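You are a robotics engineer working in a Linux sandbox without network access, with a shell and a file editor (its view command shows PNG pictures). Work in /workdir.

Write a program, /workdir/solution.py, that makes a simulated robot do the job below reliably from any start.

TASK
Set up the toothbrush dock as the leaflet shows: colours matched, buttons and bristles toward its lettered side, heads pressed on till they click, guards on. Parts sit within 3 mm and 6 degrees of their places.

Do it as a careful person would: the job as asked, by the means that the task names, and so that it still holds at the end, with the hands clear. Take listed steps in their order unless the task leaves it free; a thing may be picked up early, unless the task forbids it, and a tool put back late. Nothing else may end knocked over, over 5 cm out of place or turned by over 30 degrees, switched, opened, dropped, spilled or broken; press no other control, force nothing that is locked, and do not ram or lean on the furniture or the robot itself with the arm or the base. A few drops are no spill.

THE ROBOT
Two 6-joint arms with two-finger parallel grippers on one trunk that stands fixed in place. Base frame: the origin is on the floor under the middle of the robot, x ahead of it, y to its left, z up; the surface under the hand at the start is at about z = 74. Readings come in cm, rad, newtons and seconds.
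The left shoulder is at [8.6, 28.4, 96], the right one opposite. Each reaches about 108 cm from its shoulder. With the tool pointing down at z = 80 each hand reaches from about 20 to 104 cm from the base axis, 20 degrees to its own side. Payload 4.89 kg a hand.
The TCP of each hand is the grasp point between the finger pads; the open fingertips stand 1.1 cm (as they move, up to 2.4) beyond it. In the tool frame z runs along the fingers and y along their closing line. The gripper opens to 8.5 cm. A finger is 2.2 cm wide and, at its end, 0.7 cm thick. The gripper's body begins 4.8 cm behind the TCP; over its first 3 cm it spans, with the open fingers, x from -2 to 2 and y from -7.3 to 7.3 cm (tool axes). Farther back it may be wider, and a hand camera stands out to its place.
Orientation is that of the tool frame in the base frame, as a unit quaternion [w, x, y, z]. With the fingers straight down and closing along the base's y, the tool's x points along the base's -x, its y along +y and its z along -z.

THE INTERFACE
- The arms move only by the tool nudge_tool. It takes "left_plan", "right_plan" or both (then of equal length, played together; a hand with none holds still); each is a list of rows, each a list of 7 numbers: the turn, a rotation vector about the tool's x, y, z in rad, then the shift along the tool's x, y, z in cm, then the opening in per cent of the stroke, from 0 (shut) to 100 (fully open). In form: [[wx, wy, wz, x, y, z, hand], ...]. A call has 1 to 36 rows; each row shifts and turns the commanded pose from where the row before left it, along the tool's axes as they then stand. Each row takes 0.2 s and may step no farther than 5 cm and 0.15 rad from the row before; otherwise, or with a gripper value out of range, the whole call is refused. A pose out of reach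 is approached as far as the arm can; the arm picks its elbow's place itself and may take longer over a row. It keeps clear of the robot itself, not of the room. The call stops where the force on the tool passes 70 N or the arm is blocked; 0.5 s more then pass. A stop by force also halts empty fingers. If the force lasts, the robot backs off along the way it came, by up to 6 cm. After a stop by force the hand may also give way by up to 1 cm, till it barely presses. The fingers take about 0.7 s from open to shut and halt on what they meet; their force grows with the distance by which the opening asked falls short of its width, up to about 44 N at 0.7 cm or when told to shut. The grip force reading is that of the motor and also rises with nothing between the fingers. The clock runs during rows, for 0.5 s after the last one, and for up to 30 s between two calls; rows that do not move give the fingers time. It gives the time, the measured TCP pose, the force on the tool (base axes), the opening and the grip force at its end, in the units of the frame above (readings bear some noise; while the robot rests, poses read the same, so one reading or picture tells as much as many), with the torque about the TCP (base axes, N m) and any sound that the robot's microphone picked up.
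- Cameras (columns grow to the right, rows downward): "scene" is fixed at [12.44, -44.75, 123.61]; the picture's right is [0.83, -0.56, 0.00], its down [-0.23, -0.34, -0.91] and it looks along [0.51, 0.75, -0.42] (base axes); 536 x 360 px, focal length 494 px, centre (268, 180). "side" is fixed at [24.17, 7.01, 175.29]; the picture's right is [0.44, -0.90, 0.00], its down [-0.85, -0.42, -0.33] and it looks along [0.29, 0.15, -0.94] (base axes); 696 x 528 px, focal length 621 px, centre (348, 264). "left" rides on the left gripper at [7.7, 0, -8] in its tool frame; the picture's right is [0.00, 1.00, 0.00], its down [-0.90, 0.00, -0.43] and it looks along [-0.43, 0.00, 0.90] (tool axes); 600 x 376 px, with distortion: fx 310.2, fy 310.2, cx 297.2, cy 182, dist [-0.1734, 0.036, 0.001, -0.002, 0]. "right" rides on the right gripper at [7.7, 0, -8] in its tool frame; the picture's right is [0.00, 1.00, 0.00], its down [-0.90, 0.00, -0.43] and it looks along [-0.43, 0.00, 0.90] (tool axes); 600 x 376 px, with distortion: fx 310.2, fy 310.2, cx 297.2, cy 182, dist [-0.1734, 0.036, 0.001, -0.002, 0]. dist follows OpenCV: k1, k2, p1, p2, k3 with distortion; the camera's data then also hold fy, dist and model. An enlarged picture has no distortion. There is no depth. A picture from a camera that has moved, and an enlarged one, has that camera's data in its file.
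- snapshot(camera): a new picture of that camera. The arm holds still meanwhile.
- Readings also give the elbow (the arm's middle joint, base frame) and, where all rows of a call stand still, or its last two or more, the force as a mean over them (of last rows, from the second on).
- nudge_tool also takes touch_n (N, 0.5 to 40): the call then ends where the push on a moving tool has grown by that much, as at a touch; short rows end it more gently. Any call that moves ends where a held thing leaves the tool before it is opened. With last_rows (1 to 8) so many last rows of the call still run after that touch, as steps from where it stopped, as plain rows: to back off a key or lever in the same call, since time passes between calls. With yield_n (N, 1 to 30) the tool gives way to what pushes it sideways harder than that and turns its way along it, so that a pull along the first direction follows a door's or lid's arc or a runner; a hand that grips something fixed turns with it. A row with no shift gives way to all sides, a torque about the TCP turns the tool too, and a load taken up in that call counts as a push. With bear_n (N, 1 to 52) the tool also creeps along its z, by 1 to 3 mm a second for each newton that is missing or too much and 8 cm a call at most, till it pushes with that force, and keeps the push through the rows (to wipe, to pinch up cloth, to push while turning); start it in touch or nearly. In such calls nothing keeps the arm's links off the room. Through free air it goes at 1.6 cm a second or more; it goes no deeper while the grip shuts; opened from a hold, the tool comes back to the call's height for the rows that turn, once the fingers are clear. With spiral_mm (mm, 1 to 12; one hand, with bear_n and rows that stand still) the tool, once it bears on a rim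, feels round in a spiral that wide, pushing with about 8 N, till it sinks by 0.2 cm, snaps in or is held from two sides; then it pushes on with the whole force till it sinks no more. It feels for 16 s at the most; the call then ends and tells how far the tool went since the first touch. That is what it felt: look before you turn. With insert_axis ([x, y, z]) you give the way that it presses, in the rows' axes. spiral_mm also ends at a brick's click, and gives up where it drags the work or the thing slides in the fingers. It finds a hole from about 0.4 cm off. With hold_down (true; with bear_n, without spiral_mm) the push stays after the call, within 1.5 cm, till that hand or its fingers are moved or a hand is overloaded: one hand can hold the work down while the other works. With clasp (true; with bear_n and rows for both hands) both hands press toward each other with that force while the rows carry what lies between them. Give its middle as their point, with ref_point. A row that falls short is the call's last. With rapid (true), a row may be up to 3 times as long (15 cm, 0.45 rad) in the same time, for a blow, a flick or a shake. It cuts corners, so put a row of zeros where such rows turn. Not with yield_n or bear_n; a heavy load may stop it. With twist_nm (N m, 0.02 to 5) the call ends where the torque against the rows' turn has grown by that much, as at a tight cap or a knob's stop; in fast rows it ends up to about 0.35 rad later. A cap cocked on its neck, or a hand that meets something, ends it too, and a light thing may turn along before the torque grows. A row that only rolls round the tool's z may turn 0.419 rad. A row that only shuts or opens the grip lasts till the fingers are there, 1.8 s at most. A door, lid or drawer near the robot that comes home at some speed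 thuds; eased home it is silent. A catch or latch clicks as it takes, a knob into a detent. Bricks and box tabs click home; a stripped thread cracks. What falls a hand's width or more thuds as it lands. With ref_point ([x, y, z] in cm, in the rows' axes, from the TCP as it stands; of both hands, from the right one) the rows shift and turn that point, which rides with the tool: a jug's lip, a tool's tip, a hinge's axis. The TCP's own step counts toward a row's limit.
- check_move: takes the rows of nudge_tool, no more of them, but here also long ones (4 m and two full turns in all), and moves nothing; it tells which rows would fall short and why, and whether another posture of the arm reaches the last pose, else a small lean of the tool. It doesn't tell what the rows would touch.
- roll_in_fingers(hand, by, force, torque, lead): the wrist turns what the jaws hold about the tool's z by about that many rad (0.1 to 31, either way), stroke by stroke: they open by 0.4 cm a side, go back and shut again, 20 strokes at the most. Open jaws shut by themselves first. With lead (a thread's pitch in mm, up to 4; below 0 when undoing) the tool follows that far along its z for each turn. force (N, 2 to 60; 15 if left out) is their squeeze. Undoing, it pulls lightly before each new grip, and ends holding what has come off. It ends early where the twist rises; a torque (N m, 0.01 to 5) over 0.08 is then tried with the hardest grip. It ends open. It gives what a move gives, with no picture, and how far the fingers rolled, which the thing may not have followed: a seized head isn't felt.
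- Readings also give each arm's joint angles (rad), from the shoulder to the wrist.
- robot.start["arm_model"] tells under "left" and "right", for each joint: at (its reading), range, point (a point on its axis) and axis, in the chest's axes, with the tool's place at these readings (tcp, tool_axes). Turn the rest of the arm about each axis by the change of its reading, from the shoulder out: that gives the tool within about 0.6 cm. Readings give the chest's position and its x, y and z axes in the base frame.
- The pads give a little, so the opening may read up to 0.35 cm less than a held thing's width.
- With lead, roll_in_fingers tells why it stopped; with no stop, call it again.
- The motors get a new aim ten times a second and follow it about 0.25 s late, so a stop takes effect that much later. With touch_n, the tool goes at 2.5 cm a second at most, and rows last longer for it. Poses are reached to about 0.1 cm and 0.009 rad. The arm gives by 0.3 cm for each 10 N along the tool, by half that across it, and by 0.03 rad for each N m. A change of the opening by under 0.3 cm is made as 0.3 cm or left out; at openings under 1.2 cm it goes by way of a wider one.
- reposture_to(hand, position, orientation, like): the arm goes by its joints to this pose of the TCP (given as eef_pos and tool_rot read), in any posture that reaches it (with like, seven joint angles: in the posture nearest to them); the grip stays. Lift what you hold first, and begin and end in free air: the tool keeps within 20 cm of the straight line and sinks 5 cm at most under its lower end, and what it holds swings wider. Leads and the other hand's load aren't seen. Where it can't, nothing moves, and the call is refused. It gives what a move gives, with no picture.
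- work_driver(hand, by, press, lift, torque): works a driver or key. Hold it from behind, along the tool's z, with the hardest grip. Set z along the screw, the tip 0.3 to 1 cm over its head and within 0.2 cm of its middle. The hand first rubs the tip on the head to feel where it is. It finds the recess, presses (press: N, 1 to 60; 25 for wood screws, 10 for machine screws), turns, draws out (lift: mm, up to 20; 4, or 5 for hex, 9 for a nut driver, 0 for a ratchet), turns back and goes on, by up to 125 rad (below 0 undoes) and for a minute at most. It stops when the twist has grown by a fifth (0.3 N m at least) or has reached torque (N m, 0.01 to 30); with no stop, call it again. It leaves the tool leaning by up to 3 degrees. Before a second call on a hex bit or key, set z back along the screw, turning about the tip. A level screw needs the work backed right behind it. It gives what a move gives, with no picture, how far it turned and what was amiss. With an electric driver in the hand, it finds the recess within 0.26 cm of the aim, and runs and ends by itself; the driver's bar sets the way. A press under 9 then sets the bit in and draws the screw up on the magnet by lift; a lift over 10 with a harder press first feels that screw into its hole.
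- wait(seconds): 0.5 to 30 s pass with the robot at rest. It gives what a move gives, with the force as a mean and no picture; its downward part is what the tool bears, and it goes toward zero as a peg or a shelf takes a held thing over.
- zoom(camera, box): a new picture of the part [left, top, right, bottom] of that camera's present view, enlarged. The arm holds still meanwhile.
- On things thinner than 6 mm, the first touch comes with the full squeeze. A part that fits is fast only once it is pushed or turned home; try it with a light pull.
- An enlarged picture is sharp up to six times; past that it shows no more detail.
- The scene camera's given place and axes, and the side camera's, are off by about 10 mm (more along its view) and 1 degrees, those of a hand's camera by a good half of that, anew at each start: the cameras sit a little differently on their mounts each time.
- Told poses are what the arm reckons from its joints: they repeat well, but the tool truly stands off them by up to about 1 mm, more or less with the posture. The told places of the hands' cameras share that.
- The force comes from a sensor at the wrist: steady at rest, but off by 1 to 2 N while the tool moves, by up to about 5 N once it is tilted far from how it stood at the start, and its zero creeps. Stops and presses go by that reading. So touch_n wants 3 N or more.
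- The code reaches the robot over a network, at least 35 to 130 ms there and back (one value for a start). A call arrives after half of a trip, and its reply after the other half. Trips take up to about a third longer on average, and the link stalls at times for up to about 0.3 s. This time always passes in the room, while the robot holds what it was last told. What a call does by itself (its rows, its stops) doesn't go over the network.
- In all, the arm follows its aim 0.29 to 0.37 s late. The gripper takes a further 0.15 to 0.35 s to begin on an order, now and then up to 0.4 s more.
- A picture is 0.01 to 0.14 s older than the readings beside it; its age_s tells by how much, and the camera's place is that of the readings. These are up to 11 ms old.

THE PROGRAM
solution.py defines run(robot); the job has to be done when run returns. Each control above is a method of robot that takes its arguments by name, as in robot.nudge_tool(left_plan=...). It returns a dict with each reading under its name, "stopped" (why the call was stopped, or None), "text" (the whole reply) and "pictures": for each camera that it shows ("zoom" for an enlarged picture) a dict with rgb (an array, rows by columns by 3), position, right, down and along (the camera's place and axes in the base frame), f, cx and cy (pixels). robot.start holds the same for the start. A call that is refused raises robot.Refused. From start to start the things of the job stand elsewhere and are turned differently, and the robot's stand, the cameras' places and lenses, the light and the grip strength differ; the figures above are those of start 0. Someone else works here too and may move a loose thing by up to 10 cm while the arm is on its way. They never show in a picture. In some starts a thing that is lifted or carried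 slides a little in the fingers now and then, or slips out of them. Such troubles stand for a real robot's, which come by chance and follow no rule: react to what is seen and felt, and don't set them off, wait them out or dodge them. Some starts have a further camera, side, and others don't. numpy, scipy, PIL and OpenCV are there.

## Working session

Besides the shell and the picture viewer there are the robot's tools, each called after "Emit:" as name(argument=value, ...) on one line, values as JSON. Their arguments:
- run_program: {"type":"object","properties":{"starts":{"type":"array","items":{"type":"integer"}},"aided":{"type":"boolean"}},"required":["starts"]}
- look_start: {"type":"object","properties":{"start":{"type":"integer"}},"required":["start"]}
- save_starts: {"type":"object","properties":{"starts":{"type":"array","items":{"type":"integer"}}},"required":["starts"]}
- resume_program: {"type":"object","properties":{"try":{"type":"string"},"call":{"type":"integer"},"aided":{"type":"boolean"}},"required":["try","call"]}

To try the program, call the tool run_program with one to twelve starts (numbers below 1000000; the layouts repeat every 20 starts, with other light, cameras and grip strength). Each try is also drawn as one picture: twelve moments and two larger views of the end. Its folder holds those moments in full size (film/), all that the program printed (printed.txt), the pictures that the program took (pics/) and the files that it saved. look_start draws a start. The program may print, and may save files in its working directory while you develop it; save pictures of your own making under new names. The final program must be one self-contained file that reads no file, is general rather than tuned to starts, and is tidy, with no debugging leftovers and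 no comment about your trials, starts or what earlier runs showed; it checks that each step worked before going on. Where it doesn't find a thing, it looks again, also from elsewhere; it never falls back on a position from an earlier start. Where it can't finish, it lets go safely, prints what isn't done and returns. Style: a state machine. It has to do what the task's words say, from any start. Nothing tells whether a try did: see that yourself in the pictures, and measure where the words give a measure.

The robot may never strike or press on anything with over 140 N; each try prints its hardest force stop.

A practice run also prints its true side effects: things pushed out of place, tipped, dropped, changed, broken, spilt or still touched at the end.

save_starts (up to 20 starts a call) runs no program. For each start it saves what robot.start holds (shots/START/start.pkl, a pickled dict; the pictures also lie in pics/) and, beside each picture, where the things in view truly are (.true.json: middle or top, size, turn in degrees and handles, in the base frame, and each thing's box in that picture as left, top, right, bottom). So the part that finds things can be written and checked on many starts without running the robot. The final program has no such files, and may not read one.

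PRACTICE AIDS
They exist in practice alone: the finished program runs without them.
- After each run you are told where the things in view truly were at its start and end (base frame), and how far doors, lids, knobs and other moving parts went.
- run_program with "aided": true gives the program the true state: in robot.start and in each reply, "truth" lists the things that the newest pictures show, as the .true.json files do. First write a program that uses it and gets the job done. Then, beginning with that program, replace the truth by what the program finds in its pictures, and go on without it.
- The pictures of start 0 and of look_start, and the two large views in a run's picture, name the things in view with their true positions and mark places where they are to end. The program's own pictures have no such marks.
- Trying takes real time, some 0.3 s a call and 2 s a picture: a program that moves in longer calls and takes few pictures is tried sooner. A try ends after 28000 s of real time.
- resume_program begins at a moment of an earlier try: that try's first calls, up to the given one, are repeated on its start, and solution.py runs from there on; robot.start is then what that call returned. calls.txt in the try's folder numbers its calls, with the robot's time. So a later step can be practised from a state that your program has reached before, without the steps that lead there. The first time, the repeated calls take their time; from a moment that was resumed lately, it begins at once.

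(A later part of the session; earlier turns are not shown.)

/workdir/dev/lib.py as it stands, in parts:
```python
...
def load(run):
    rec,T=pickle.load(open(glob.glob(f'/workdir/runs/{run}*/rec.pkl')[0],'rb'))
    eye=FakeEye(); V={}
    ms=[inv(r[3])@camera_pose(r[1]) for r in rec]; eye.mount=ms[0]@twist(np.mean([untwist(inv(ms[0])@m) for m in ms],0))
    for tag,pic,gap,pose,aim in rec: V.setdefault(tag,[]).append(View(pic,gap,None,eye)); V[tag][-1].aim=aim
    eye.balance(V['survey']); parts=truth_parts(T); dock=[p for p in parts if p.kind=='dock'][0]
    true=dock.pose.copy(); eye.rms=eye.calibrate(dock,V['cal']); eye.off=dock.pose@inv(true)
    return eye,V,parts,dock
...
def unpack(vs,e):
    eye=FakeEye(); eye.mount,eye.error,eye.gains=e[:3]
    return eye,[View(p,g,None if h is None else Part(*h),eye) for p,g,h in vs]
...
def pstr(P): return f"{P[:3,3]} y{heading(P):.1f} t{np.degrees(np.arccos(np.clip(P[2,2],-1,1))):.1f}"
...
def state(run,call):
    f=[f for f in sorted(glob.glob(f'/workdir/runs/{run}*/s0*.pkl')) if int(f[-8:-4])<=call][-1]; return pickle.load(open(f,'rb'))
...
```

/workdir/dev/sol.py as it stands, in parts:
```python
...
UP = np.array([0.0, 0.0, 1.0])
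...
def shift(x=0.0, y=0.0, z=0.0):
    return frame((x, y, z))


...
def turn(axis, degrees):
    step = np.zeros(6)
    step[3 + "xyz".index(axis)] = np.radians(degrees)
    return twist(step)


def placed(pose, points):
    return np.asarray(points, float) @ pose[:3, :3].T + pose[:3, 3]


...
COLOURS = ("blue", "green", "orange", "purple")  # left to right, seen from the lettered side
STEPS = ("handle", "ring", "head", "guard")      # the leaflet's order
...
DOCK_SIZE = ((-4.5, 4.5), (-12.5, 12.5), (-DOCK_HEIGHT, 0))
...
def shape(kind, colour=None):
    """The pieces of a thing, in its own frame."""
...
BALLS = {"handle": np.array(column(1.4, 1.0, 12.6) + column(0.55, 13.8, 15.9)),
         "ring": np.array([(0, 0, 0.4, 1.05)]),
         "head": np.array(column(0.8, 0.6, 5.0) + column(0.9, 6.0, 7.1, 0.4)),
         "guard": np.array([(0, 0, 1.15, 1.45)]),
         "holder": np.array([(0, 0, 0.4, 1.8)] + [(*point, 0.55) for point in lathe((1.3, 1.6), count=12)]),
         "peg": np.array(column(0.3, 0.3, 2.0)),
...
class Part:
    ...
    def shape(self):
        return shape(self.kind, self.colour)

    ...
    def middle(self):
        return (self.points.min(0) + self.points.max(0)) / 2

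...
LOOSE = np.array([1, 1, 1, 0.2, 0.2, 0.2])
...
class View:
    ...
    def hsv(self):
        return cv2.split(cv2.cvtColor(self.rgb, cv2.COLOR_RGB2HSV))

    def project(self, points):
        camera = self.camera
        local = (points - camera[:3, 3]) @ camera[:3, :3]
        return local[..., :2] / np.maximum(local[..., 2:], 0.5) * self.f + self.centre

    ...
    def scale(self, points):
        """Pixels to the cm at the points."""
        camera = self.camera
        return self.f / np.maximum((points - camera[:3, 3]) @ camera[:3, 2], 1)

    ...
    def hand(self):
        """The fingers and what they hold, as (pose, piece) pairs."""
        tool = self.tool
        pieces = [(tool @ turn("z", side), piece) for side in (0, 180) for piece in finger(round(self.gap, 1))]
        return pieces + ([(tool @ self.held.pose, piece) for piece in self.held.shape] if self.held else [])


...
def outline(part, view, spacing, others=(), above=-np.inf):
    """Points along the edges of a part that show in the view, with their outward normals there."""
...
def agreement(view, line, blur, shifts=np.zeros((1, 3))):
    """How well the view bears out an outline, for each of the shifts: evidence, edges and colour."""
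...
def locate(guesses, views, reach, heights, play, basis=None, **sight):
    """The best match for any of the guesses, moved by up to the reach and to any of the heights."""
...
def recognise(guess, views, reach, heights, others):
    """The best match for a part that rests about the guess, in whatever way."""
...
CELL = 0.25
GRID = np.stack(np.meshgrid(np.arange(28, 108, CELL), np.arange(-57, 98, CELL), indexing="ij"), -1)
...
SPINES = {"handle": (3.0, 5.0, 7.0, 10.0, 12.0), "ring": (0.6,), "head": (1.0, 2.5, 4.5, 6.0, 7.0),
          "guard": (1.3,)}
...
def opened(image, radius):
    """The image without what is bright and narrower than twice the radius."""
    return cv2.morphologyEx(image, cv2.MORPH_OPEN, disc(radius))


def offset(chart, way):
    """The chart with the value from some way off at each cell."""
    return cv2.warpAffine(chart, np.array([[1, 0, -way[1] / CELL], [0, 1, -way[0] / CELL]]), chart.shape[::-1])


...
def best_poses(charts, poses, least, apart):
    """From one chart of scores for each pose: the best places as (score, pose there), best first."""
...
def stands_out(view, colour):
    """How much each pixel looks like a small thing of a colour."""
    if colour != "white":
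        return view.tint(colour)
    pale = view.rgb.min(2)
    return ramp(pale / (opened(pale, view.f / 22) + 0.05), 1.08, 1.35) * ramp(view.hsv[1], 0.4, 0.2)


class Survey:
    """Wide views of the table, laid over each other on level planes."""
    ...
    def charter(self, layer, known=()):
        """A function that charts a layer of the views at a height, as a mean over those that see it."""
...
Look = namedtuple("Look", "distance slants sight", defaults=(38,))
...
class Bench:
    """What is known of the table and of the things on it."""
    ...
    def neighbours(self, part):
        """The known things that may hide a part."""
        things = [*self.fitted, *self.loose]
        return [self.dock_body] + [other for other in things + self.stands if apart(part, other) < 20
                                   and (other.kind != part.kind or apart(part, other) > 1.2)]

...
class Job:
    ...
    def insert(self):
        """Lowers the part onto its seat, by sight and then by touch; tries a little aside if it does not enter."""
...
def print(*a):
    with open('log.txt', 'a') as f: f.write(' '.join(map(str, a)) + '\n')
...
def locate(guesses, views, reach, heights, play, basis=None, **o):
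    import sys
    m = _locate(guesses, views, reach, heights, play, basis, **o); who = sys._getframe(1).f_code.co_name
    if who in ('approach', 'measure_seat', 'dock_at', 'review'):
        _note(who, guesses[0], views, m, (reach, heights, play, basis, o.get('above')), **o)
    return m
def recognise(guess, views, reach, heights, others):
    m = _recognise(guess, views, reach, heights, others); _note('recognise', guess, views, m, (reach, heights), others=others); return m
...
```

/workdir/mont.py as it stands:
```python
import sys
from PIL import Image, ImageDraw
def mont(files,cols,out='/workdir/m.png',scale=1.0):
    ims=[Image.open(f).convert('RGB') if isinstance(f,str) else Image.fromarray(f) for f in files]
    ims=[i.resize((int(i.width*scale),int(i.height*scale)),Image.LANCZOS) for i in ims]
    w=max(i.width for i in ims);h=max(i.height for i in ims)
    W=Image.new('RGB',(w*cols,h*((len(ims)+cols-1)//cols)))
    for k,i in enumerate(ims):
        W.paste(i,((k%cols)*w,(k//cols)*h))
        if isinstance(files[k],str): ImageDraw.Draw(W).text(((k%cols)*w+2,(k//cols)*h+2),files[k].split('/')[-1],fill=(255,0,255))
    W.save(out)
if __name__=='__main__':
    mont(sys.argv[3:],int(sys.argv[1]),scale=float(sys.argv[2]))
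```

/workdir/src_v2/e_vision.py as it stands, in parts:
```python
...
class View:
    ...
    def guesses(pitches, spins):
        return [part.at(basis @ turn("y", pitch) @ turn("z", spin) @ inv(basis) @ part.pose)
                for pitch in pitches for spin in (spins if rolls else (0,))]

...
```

View /workdir/m.png

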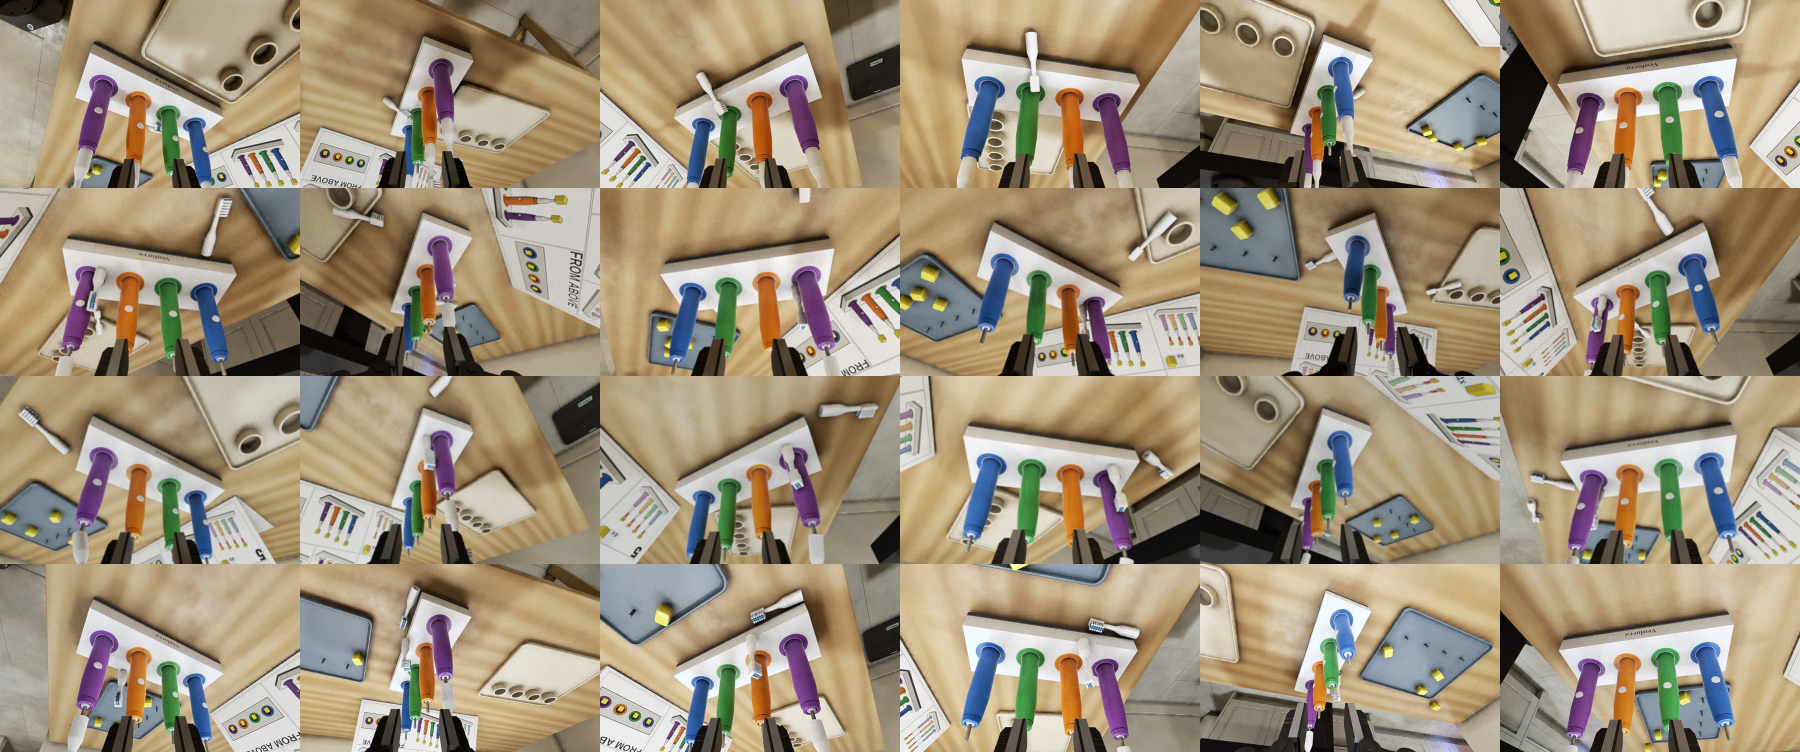

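```bash
cd /workdir; cat > dev/t30.py <<'E'
import sys; sys.path.insert(0,'/workdir/dev')
from lib import *
def free_pixels(view, known=()):
    free = np.ones(view.raw.shape[:2], np.float32)
    for pose, piece in view.hand() + [(part.pose, piece) for part in known for piece in part.shape]:
        points, cover = placed(pose, piece.points), np.zeros_like(free)
        corners = cv2.convexHull(view.project(points).round().astype(np.int32))
        cv2.fillConvexPoly(cover, corners, 1)
        cv2.polylines(cover, [corners], True, 1, int(0.5 * view.scale(points.mean(0))) + 1)
        if piece.colour in COLOURS: cover *= view.hsv[1] > 0.25
        free *= 1 - cover
    free[[0, -1]] = free[:, [0, -1]] = 0
    return free
import lib; lib.free_pixels=free_pixels
def search(S,kind,colour,b,wmin=.35):
    known=[b.dock_body,*b.fitted]; tint=colour or 'white'
    chart=S.charter(lambda v: stands_out(v,tint),known); spine=np.array(SPINES[kind]); r=BALLS[kind][0,3]
    @lru_cache(None)
    def level(h):
        soft=cv2.GaussianBlur(chart(h),(0,0),0.4/CELL); return soft-opened(soft,2.5/CELL)
    def at(pose,hs): return [offset(level(round(p[2],1)),p) for p in placed(pose,np.outer(hs,UP))]
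    out=(abs((GRID-b.dock.pose[:2,3])@b.dock.pose[:2,:2])-np.max(DOCK_SIZE,1)[:2]).max(2)
    found=[]
    for floor,slope,free in [(3.6,90,out<0),(3.6,0,out<0)]+[(0,s,(out>-1)&(out<5)) for s in (0,20,40,60)]:
        rise=r*np.cos(np.radians(slope))+spine.mean()*np.sin(np.radians(slope))
        poses=[shift(z=b.table+floor+rise)@turn('z',a)@turn('y',90-slope)@shift(z=-spine.mean()) for a in range(0,{0:180,90:1}.get(slope,360),10)]
        def score(p):
            al=at(p,spine); be=at(p,(-1.5,spine[-1]+2.5))
            return (0.35*(np.min(al,0)+np.mean(al,0))-0.7*np.max(be,0))*free
        found+=[(s,floor,slope,Part(kind,colour,p)) for s,p in islice(best_poses(map(score,poses),poses,0.02,2.5),3)]
    return sorted(found,key=lambda f:-f[0])
if __name__=='__main__':
  for f in sorted(glob.glob('/workdir/runs/*/round.pkl')):
    d=pickle.load(open(f,'rb')); print(f,[(t['centre'],t['tilt']) for t in d['truth']])
    for name in 'ab':
        eye,V=unpack(d['views'][name],d['eye']); b=Bench(); b.dock=Part('dock',None,d['dock']); b.table=d['dock'][2,3]-3.6; b.done=d['done']
        t=time.time(); F=search(Survey(V),'head',None,b)
        print(' ',name,f'{time.time()-t:.1f}s',' '.join(f"{s:.2f}/{fl:.0f}/{sl}:{min(norm(p.middle-t['centre']) for t in d['truth']):.1f}" for s,fl,sl,p in F[:9]))
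E
python3 dev/t30.py
```

```text
/workdir/runs/027_start101/round.pkl [([45.0, 24.1, 93.3], 0), ([51.0, 24.2, 93.3], 0), ([57.2, 19.0, 77.1], 44)]
  a 2.2s 0.27/0/20:14.5 0.26/0/60:12.4 0.25/0/40:15.7 0.24/0/60:0.9 0.24/0/40:1.3 0.23/0/60:14.7 0.23/0/40:13.0 0.22/0/0:15.2 0.17/0/20:16.3
  b 2.2s 0.25/0/40:1.1 0.25/0/0:14.7 0.21/0/60:2.7 0.20/4/90:10.3 0.17/0/20:15.8 0.17/0/60:1.9 0.16/0/20:13.9 0.16/0/60:12.4 0.15/0/40:14.6
/workdir/runs/028_start43/round.pkl [([69.9, 23.9, 94.8], 3), ([62.0, 35.6, 75.4], 90), ([69.5, 21.7, 81.4], 0)]
  a 2.2s 0.49/0/0:17.9 0.30/0/20:17.2 0.26/0/40:11.4 0.23/0/40:15.1 0.23/0/20:11.1 0.23/0/60:10.9 0.23/0/40:10.3 0.21/0/60:16.6 0.20/0/60:10.1
  b 2.2s 0.45/0/0:17.9 0.27/0/20:17.7 0.26/0/40:17.2 0.23/0/40:10.5 0.21/0/20:11.4 0.19/0/60:17.2 0.19/0/40:11.4 0.18/0/20:26.2 0.17/0/0:13.0
/workdir/runs/029_start46/round.pkl [([47.4, 12.7, 81.4], 0), ([46.5, 16.4, 94.5], 22), ([38.9, 9.4, 74.7], 92)]
  a 2.4s 0.42/0/0:0.2 0.31/0/20:1.4 0.22/0/20:27.1 0.22/0/40:3.3 0.22/0/60:3.4 0.22/0/60:26.7 0.21/0/40:26.8 0.18/0/20:22.1 0.18/0/40:21.6
  b 2.4s 0.45/0/0:0.5 0.24/0/20:27.1 0.22/0/20:2.1 0.22/0/0:22.7 0.19/0/60:3.9 0.18/0/20:27.1 0.18/0/40:3.7 0.16/0/40:18.6 0.16/0/40:4.2
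/workdir/runs/030_start47/round.pkl [([66.9, 10.9, 81.4], 0), ([42.5, 70.1, 0.7], 92), ([62.2, 10.0, 74.8], 94)]
  a 2.3s 0.36/0/0:0.4 0.32/4/90:0.3 0.30/0/20:1.4 0.27/0/40:2.4 0.25/0/60:3.4 0.25/0/40:3.9 0.24/0/60:4.5 0.20/0/60:3.1 0.16/0/20:4.3
  b 2.4s 0.41/0/0:0.4 0.25/0/20:1.1 0.20/4/90:0.8 0.20/0/60:3.1 0.18/0/60:4.0 0.18/0/40:2.8 0.17/0/40:4.3 0.16/0/40:2.5 0.14/0/20:2.3
```

```bash
cd /workdir; cat > dev/t31.py <<'E'
import sys; sys.path.insert(0,'/workdir/dev')
from lib import *
def perches(b,kind,colour):
    part=Part(kind,colour,np.eye(4)); length=part.points[:,2].max(); r=BALLS[kind][0,3]; D=b.dock.pose
    stand=[D@shift(x,y) for x in (-3,0,3) for y in range(-12,13,3) if x or y%6==0]
    lie=[D@shift(x,y,r)@turn('z',a)@turn('y',90)@shift(z=-length/2) for x in (-3,3) for y in range(-10,11,5) for a in range(0,360,10)]
    edges=[turn('z',s)@shift(4.5,y) for s in (0,180) for y in range(-10,11,5)]+[turn('z',s)@shift(12.5,y) for s in (90,270) for y in (-2,2)]
    lean=[]
    for e,sw,sl,end in product(edges,range(-60,61,10),range(20,71,10),(np.eye(4),shift(z=length)@turn('x',180))):
        run=3.6/np.tan(np.radians(sl))+r*np.tan(np.radians(sl/2))
        if np.hypot(run,3.6)<length+1: lean.append(D@e@turn('z',sw)@shift(run+r*np.sin(np.radians(sl))*0,0,-3.6+r*np.cos(np.radians(sl)))@turn('y',sl-90)@end)
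    return [[part.at(p) for p in P] for P in (stand,lie,lean)]
ims=[]
for f in sorted(glob.glob('/workdir/runs/*/round.pkl')):
    d=pickle.load(open(f,'rb')); print(f,[(t['centre'],t['tilt']) for t in d['truth']])
    eye,V=unpack(d['views'][sys.argv[1]],d['eye']); b=Bench(); b.dock=Part('dock',None,d['dock']); b.table=d['dock'][2,3]-3.6; b.done=d['done']
    if sys.argv[1]=='b': V=[V[i] for i in (0,2,3,5)]
    for G,reach in zip(perches(b,'head',None),(1.6,2.6,2.6)):
        t=time.time(); m=locate(G,V,reach,(0,),LOOSE,others=[b.dock_body,*b.fitted])
        print('  ',len(G),f'{time.time()-t:.0f}s ev{m.evidence:.0f} e{m.edges:.2f}',m.part.middle,pstr(m.part.pose),'err',round(min(norm(m.part.middle-t['centre']) for t in d['truth']),1),flush=True)
E
python3 dev/t31.py a > /tmp/a.txt & python3 dev/t31.py b > /tmp/b.txt; wait; cat /tmp/a.txt /tmp/b.txt
```

```text
/workdir/runs/027_start101/round.pkl [([45.0, 24.1, 93.3], 0), ([51.0, 24.2, 93.3], 0), ([57.2, 19.0, 77.1], 44)]
   23 3s ev-85 e0.07 [58.528 22.774 81.299] [58.527 22.546 77.514] y97.3 t0.1 err 5.8
   360 12s ev75 e0.17 [58.97  27.563 78.193] [55.284 26.947 78.309] y73.5 t88.7 err 8.8
   1820 47s ev268 e0.15 [57.229 18.72  77.197] [58.023 16.055 74.66 ] y-65.0 t50.5 err 0.3
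/workdir/runs/028_start43/round.pkl [([69.9, 23.9, 94.8], 3), ([62.0, 35.6, 75.4], 90), ([69.5, 21.7, 81.4], 0)]
   23 2s ev170 e0.26 [69.546 21.46  81.471] [69.345 21.847 77.701] y-58.1 t2.5 err 0.3
   360 9s ev94 e0.09 [56.192 20.092 78.114] [59.342 21.966 78.302] y-130.0 t89.9 err 13.8
   1820 46s ev15 e0.12 [60.995  7.486 76.758] [58.657  9.87  78.395] y-34.4 t118.9 err 17.2
/workdir/runs/029_start46/round.pkl [([47.4, 12.7, 81.4], 0), ([46.5, 16.4, 94.5], 22), ([38.9, 9.4, 74.7], 92)]
   23 3s ev280 e0.17 [47.529 12.854 81.479] [47.6   12.691 77.702] y115.7 t1.3 err 0.2
   360 10s ev131 e0.18 [48.622 19.972 77.858] [45.229 18.548 78.052] y-59.1 t89.9 err 8.2
   1820 56s ev11 e0.12 [38.726 10.285 76.694] [41.966 10.905 78.451] y-171.2 t121.2 err 2.2
/workdir/runs/030_start47/round.pkl [([66.9, 10.9, 81.4], 0), ([42.5, 70.1, 0.7], 92), ([62.2, 10.0, 74.8], 94)]
   23 3s ev247 e0.30 [66.876 10.816 81.373] [66.946 10.656 77.598] y85.6 t2.1 err 0.1
   360 11s ev168 e0.19 [59.731 15.974 78.037] [59.396 12.23  78.26 ] y-146.4 t90.4 err 7.2
   1820 55s ev-12 e0.08 [59.747 16.    77.75 ] [60.338 14.71  81.243] y115.1 t161.5 err 7.1
/workdir/runs/027_start101/round.pkl [([45.0, 24.1, 93.3], 0), ([51.0, 24.2, 93.3], 0), ([57.2, 19.0, 77.1], 44)]
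   23 2s ev-11 e0.13 [57.709 21.993 81.402] [57.73  21.751 77.621] y82.9 t1.1 err 5.3
   360 8s ev66 e0.14 [59.319 28.042 78.14 ] [63.078 28.066 78.586] y-5.4 t93.8 err 9.3
   1820 32s ev246 e0.19 [57.233 18.884 77.136] [57.906 16.212 74.593] y-75.3 t50.1 err 0.1
/workdir/runs/028_start43/round.pkl [([69.9, 23.9, 94.8], 3), ([62.0, 35.6, 75.4], 90), ([69.5, 21.7, 81.4], 0)]
   23 1s ev368 e0.45 [69.475 21.621 81.424] [69.366 21.849 77.64 ] y-63.8 t0.3 err 0.1
   360 6s ev30 e0.06 [68.993 18.767 78.139] [72.045 20.791 78.393] y92.6 t90.8 err 4.4
   1820 26s ev-5 e0.07 [51.786 13.615 77.809] [53.186 12.919 81.242] y151.0 t159.2 err 19.8
/workdir/runs/029_start46/round.pkl [([47.4, 12.7, 81.4], 0), ([46.5, 16.4, 94.5], 22), ([38.9, 9.4, 74.7], 92)]
   23 1s ev269 e0.23 [47.52  12.834 81.428] [47.666 12.644 77.647] y120.3 t0.8 err 0.2
   360 5s ev64 e0.34 [56.946 25.915 78.139] [53.556 24.482 78.402] y127.7 t90.8 err 16.6
   1820 31s ev-18 e-0.04 [43.229 14.663 77.88 ] [44.466 13.808 81.342] y146.2 t160.3 err 5.8
/workdir/runs/030_start47/round.pkl [([66.9, 10.9, 81.4], 0), ([42.5, 70.1, 0.7], 92), ([62.2, 10.0, 74.8], 94)]
   23 1s ev150 e0.14 [66.939 10.856 81.453] [66.926 10.638 77.67 ] y77.7 t0.4 err 0.1
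   360 7s ev57 e0.25 [72.333  9.001 78.063] [76.09   8.768 78.192] y99.3 t88.7 err 6.7
   1820 34s ev-12 e0.01 [82.62  12.843 77.611] [83.679 11.459 74.275] y-50.1 t29.9 err 16.3
```

```bash
cd /workdir
n=$(grep -n "no ring can be" runs/026_start44/log.txt | cut -d: -f1); sed -n "$((n-42)),$((n+22))p" runs/026_start44/log.txt | grep -v "in tool\|seated\|held\|measure_seat\|\] \(insert\|carry\|pick\|release\|approach\)" | cut -c1-150
```

```text
[198 t474 cpu44] take_stock
[198 t474 cpu44] choose
   purple ring cost 1.4 gap 3.5 tool [73.77 55.62 77.1 ] y180.0 t0.0 rel [ 0.   -0.    2.56]
   #45 approach purple ring [73.77 55.58 74.53] y-0.0 t0.6 d[ 0.01 -0.04  0.  ] e0.87 ev67 | T[0.03 0.02 0.07] y-266 t0
   to purple [62.02 22.46 88.68] y-5.0 t0.0 cost 0.0
   stop stopped in row 24 (left hand): the force on the tool changed by as much as  [62.06, 22.55, 91.28] [-0.6, 1.2, 2.2]
   #50 recognise purple ring [62.07 22.59 88.64] y0.0 t0.5 d[ 0.05  0.12 -0.04] e0.86 ev69 | T[0.03 0.01 0.07] y89 t0
[223 t525 cpu49] take_stock
[223 t525 cpu49] choose
   blue ring cost 8.4 gap 3.5 tool [66.71 49.43 77.24] y180.0 t10.0 rel [ 0.67 -0.    2.87]
   #51 approach blue ring [65.54 49.39 74.53] y-0.0 t0.7 d[-0.   -0.03  0.  ] e0.94 ev70 | T[0.05 0.   0.08] y-55 t0
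   to blue [79.74 25.58 88.68] y-5.0 t0.0 cost 1.0
   stop stopped in row 25 (left hand): the force on the tool changed by as much as  [80.95, 25.52, 91.26] [-0.1, 1.0, 1.6]
   #56 recognise blue ring [79.77 25.63 88.64] y0.0 t0.3 d[ 0.02  0.05 -0.04] e0.91 ev74 | T[ 0.03 -0.03  0.06] y-60 t0
[248 t576 cpu53] take_stock
[248 t576 cpu53] choose
choose: no ring can be reached
[248 t576 cpu55] recover
[248 t576 cpu55] survey
[265 t603 cpu55] find_dock
   #57 dock_at dock [70.92 24.02 77.58] y100.0 t0.0 d[0.04 0.   0.  ] e0.93 ev505 | T[-0.02 -0.02  0.02] y-260 t0
[269 t612 cpu59] check
[269 t612 cpu59] take_stock
   #58 recognise green ring [64.55 45.83 74.52] y-0.0 t0.9 d[ 0.    0.01 -0.02] e0.80 ev132 | T[ 0.04 -0.03  0.09] y-89 t0
[273 t622 cpu59] choose
   green ring cost 1.3 gap 3.5 tool [64.56 45.83 77.07] y180.0 t0.0 rel [ 0.01 -0.    2.55]
   #59 approach green ring [64.58 45.81 74.52] y-0.0 t0.9 d[ 0.03 -0.02  0.  ] e0.85 ev62 | T[ 0.02 -0.01  0.09] y-89 t0
   to green [73.88 24.54 88.68] y-5.0 t0.0 cost 0.1
```

```bash
cd /workdir; python3 - <<'E'
import sys; sys.path.insert(0,'/workdir/dev')
from lib import *
for s,k in ((43,2),(46,0),(47,0)):
    d=pickle.load(open(f'runs/026_start{s}/head{k}.pkl','rb')); eye,V=unpack(d['views'],d['eye']); c=np.array(d['truth']['centre'])
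    b=Bench(); b.dock=Part('dock',None,d['dock']); b.done={(k,c) for k in STEPS[:2] for c in COLOURS}
    g=Part('head',None,shift(c[0]+.3,c[1]-.2,77.6)); m=recognise(g,V,1.3,(-.3,0,.3),b.neighbours(g))
    print(s,pstr(m.part.pose),d['truth']['yaw']-90,m.part.middle-c,round(m.edges,2),round(m.colours,2),round(m.evidence),[ (len(outline(m.part,v,.1,b.neighbours(g)).points),agreement(v,outline(m.part,v,.1,b.neighbours(g)),.03)[1].round(2)) for v in V])
E
```

```text
43 [69.393 21.893 77.712] y-64.6 t0.0 -65.0 [-0.01  -0.056  0.097] 0.61 0.96 208 [(175, array([0.71])), (187, array([0.57]))]
46 [47.577 12.615 77.627] y123.6 t0.0 -239.0 [0.027 0.154 0.012] 0.57 0.93 109 [(79, array([0.61])), (143, array([0.55]))]
47 [66.914 10.611 77.61 ] y112.1 t0.0 -248.0 [-0.058 -0.041 -0.005] 0.49 0.98 156 [(174, array([0.59])), (163, array([0.46]))]
```

```bash
cd /workdir; grep -n "recognise .* ring" runs/026_start44/log.txt | head -12 | cut -c1-150; grep -n "take_stock" runs/026_start44/log.txt | head -9 | tr '\n' ' '; grep -H "can be reached" runs/02[2-5]*/log.txt runs/025*/printed.txt
```

```text
102:   #37 recognise blue ring [65.55 49.42 74.53] y-0.0 t0.7 d[ 0.05 -0.07  0.25] e0.87 ev137 | T[ 0.05 -0.03  0.08] y-55 t0
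103:   #38 recognise green ring [64.55 45.82 74.54] y0.0 t0.8 d[ 0.05 -0.18  0.26] e0.89 ev134 | T[ 0.05 -0.02  0.06] y-89 t0
104:   #39 recognise orange ring [59.92 67.63 73.98] y-0.0 t1.3 d[ 0.18  0.13 -0.31] e0.79 ev112 | T[ 0.07 -0.03  0.03] y-268 t0
105:   #40 recognise purple ring [73.77 55.62 74.53] y-0.0 t0.6 d[ 0.02 -0.13  0.25] e0.84 ev134 | T[ 0.03 -0.02  0.07] y-266 t0
121:   #44 recognise orange ring [68.02 23.53 88.65] y0.0 t0.1 d[ 0.1   0.03 -0.03] e0.81 ev58 | T[ 0.07 -0.03  0.06] y71 t0
141:   #50 recognise purple ring [62.07 22.59 88.64] y0.0 t0.5 d[ 0.05  0.12 -0.04] e0.86 ev69 | T[0.03 0.01 0.07] y89 t0
161:   #56 recognise blue ring [79.77 25.63 88.64] y0.0 t0.3 d[ 0.02  0.05 -0.04] e0.91 ev74 | T[ 0.03 -0.03  0.06] y-60 t0
171:   #58 recognise green ring [64.55 45.83 74.52] y-0.0 t0.9 d[ 0.    0.01 -0.02] e0.80 ev132 | T[ 0.04 -0.03  0.09] y-89 t0
190:   #64 recognise green ring [73.76 24.58 88.7 ] y-0.0 t0.4 d[-0.12  0.04  0.02] e0.76 ev101 | T[0.14 0.02 0.  ] y-94 t0
5:[33 t73 cpu15] take_stock 32:[77 t191 cpu27] take_stock 58:[106 t254 cpu30] take_stock 75:[129 t311 cpu33] take_stock 101:[159 t378 cpu35] take_stock 122:[198 t474 cpu44] take_stock 142:[223 t525 cpu49] take_stock 162:[248 t576 cpu53] take_stock 170:[269 t612 cpu59] take_stock 
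```

```bash
cd /workdir; python3 - <<'E'
import sys; sys.path.insert(0,'/workdir/dev')
from lib import *
st=state('026_start44',33); vs,e,_=pickle.load(open('runs/026_start44/survey1.pkl','rb')); eye,views=unpack(vs,st['eye'])
b=Bench(); b.dock=Part(*st['dock']); b.table=st['table']; b.chart(Survey(views))
for k in (('head',None),('guard',None)): print(k,[(round(s,2),p.middle.round(0).tolist(),p.lying) for s,p in b.guesses[k][:7]])
E
```

```text
('head', None) [(np.float64(0.48), [77.0, -8.0, 78.0], np.False_), (np.float64(0.48), [78.0, -13.0, 78.0], np.False_), (np.float64(0.37), [63.0, 47.0, 75.0], np.True_), (np.float64(0.37), [75.0, 3.0, 78.0], np.False_), (np.float64(0.36), [81.0, 55.0, 75.0], np.True_), (np.float64(0.36), [76.0, -3.0, 78.0], np.False_), (np.float64(0.33), [81.0, 44.0, 75.0], np.True_)]
('guard', None) [(np.float64(0.83), [67.0, -16.0, 75.0], np.False_), (np.float64(0.83), [70.0, -15.0, 75.0], np.False_), (np.float64(0.76), [82.0, -11.0, 75.0], np.False_), (np.float64(0.74), [70.0, -3.0, 75.0], np.False_), (np.float64(0.27), [72.0, -16.0, 75.0], np.False_), (np.float64(0.2), [79.0, -11.0, 75.0], np.False_), (np.float64(0.18), [71.0, -5.0, 75.0], np.False_)]
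```

```bash
cd /workdir; for s in 42 43; do n=$(grep -n "did not close on the purple" runs/026_start$s/log.txt | cut -d: -f1); grep "recognise purple ring" runs/026_start$s/log.txt | head -1 | cut -c1-150; sed -n "$((n-6)),$((n+45))p" runs/026_start$s/log.txt | grep -E "purple ring|^pick|stop.* \[.*, 7[0-9]\.| gap " | head -9| cut -c1-170; echo; done
```

```text
   #36 recognise purple ring [68.94 51.11 74.45] y0.0 t0.7 d[-0.06  0.11  0.24] e0.84 ev135 | T[ 0.06 -0.01  0.16] y-170 t0
   purple ring cost 1.9 gap 3.5 tool [68.51 51.23 77.01] y165.0 t0.0 rel [-0.44  0.    2.56]
   #47 approach purple ring [68.96 51.15 74.45] y0.0 t0.7 d[0.02 0.04 0.  ] e0.93 ev69 | T[ 0.04 -0.05  0.16] y-170 t0
pick: the fingers did not close on the purple ring
   #50 recognise purple ring [70.7 50.5 75.6] y-36.9 t94.5 d[ 1.39 -0.46  0.72] e0.23 ev-29 BAD | T[-1.85  6.41 -0.57] y-255 t0
   #51 recognise purple ring [64.05 53.8  74.4 ] y0.0 t0.3 d[0.05 0.3  0.19] e0.80 ev127 | T[ 0.05 -0.    0.2 ] y-166 t0
   purple ring cost 0.9 gap 3.5 tool [64.48 53.92 76.97] y-165.0 t0.0 rel [ 0.45 -0.    2.57]
   #52 approach purple ring [64.06 53.82 74.4 ] y0.0 t0.3 d[0.01 0.02 0.  ] e0.93 ev76 | T[ 0.04 -0.03  0.2 ] y-166 t0
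   gap 1.94 held [ 0.42  0.   -2.63] y165.0 t0.4
   #53 held purple ring [61.32 25.51 92.97] y-12.1 t0.2 d[-0.02  0.07 -0.  ] e0.87 ev46 | T[-0.02 -0.11  0.23] y-178 t0

   #32 recognise purple ring [50.53 41.37 74.48] y0.0 t0.4 d[0.03 0.37 0.22] e0.86 ev110 | T[0.07 0.03 0.13] y-253 t0
   #32 recognise purple ring [50.53 41.37 74.48] y0.0 t0.4 d[0.03 0.37 0.22] e0.86 ev110 | T[0.07 0.03 0.13] y-253 t0
   purple ring cost 0.3 gap 3.5 tool [50.53 41.37 77.04] y-180.0 t0.0 rel [0.   0.   2.56]
   #33 approach purple ring [50.52 41.39 74.48] y0.0 t0.4 d[-0.    0.02  0.  ] e0.87 ev54 | T[0.07 0.01 0.13] y-253 t0
pick: the fingers did not close on the purple ring
   #38 recognise purple ring [51.82 39.65 75.68] y31.6 t89.4 d[ 1.42 -1.37  0.81] e0.01 ev-70 BAD | T[ 3.46 -1.53 -0.68] y-253 t0
   #39 recognise purple ring [55.32 38.56 74.48] y0.0 t0.2 d[0.07 0.06 0.22] e0.83 ev120 | T[ 0.08 -0.06  0.12] y-253 t0
   purple ring cost 0.3 gap 3.5 tool [55.32 38.56 77.05] y-165.0 t0.0 rel [-0.   -0.    2.57]
   #40 approach purple ring [55.34 38.56 74.48] y0.0 t0.2 d[ 0.02 -0.    0.  ] e0.89 ev58 | T[ 0.06 -0.06  0.12] y-253 t0
   gap 1.95 held [ 0.02  0.   -2.65] y164.7 t0.2
```

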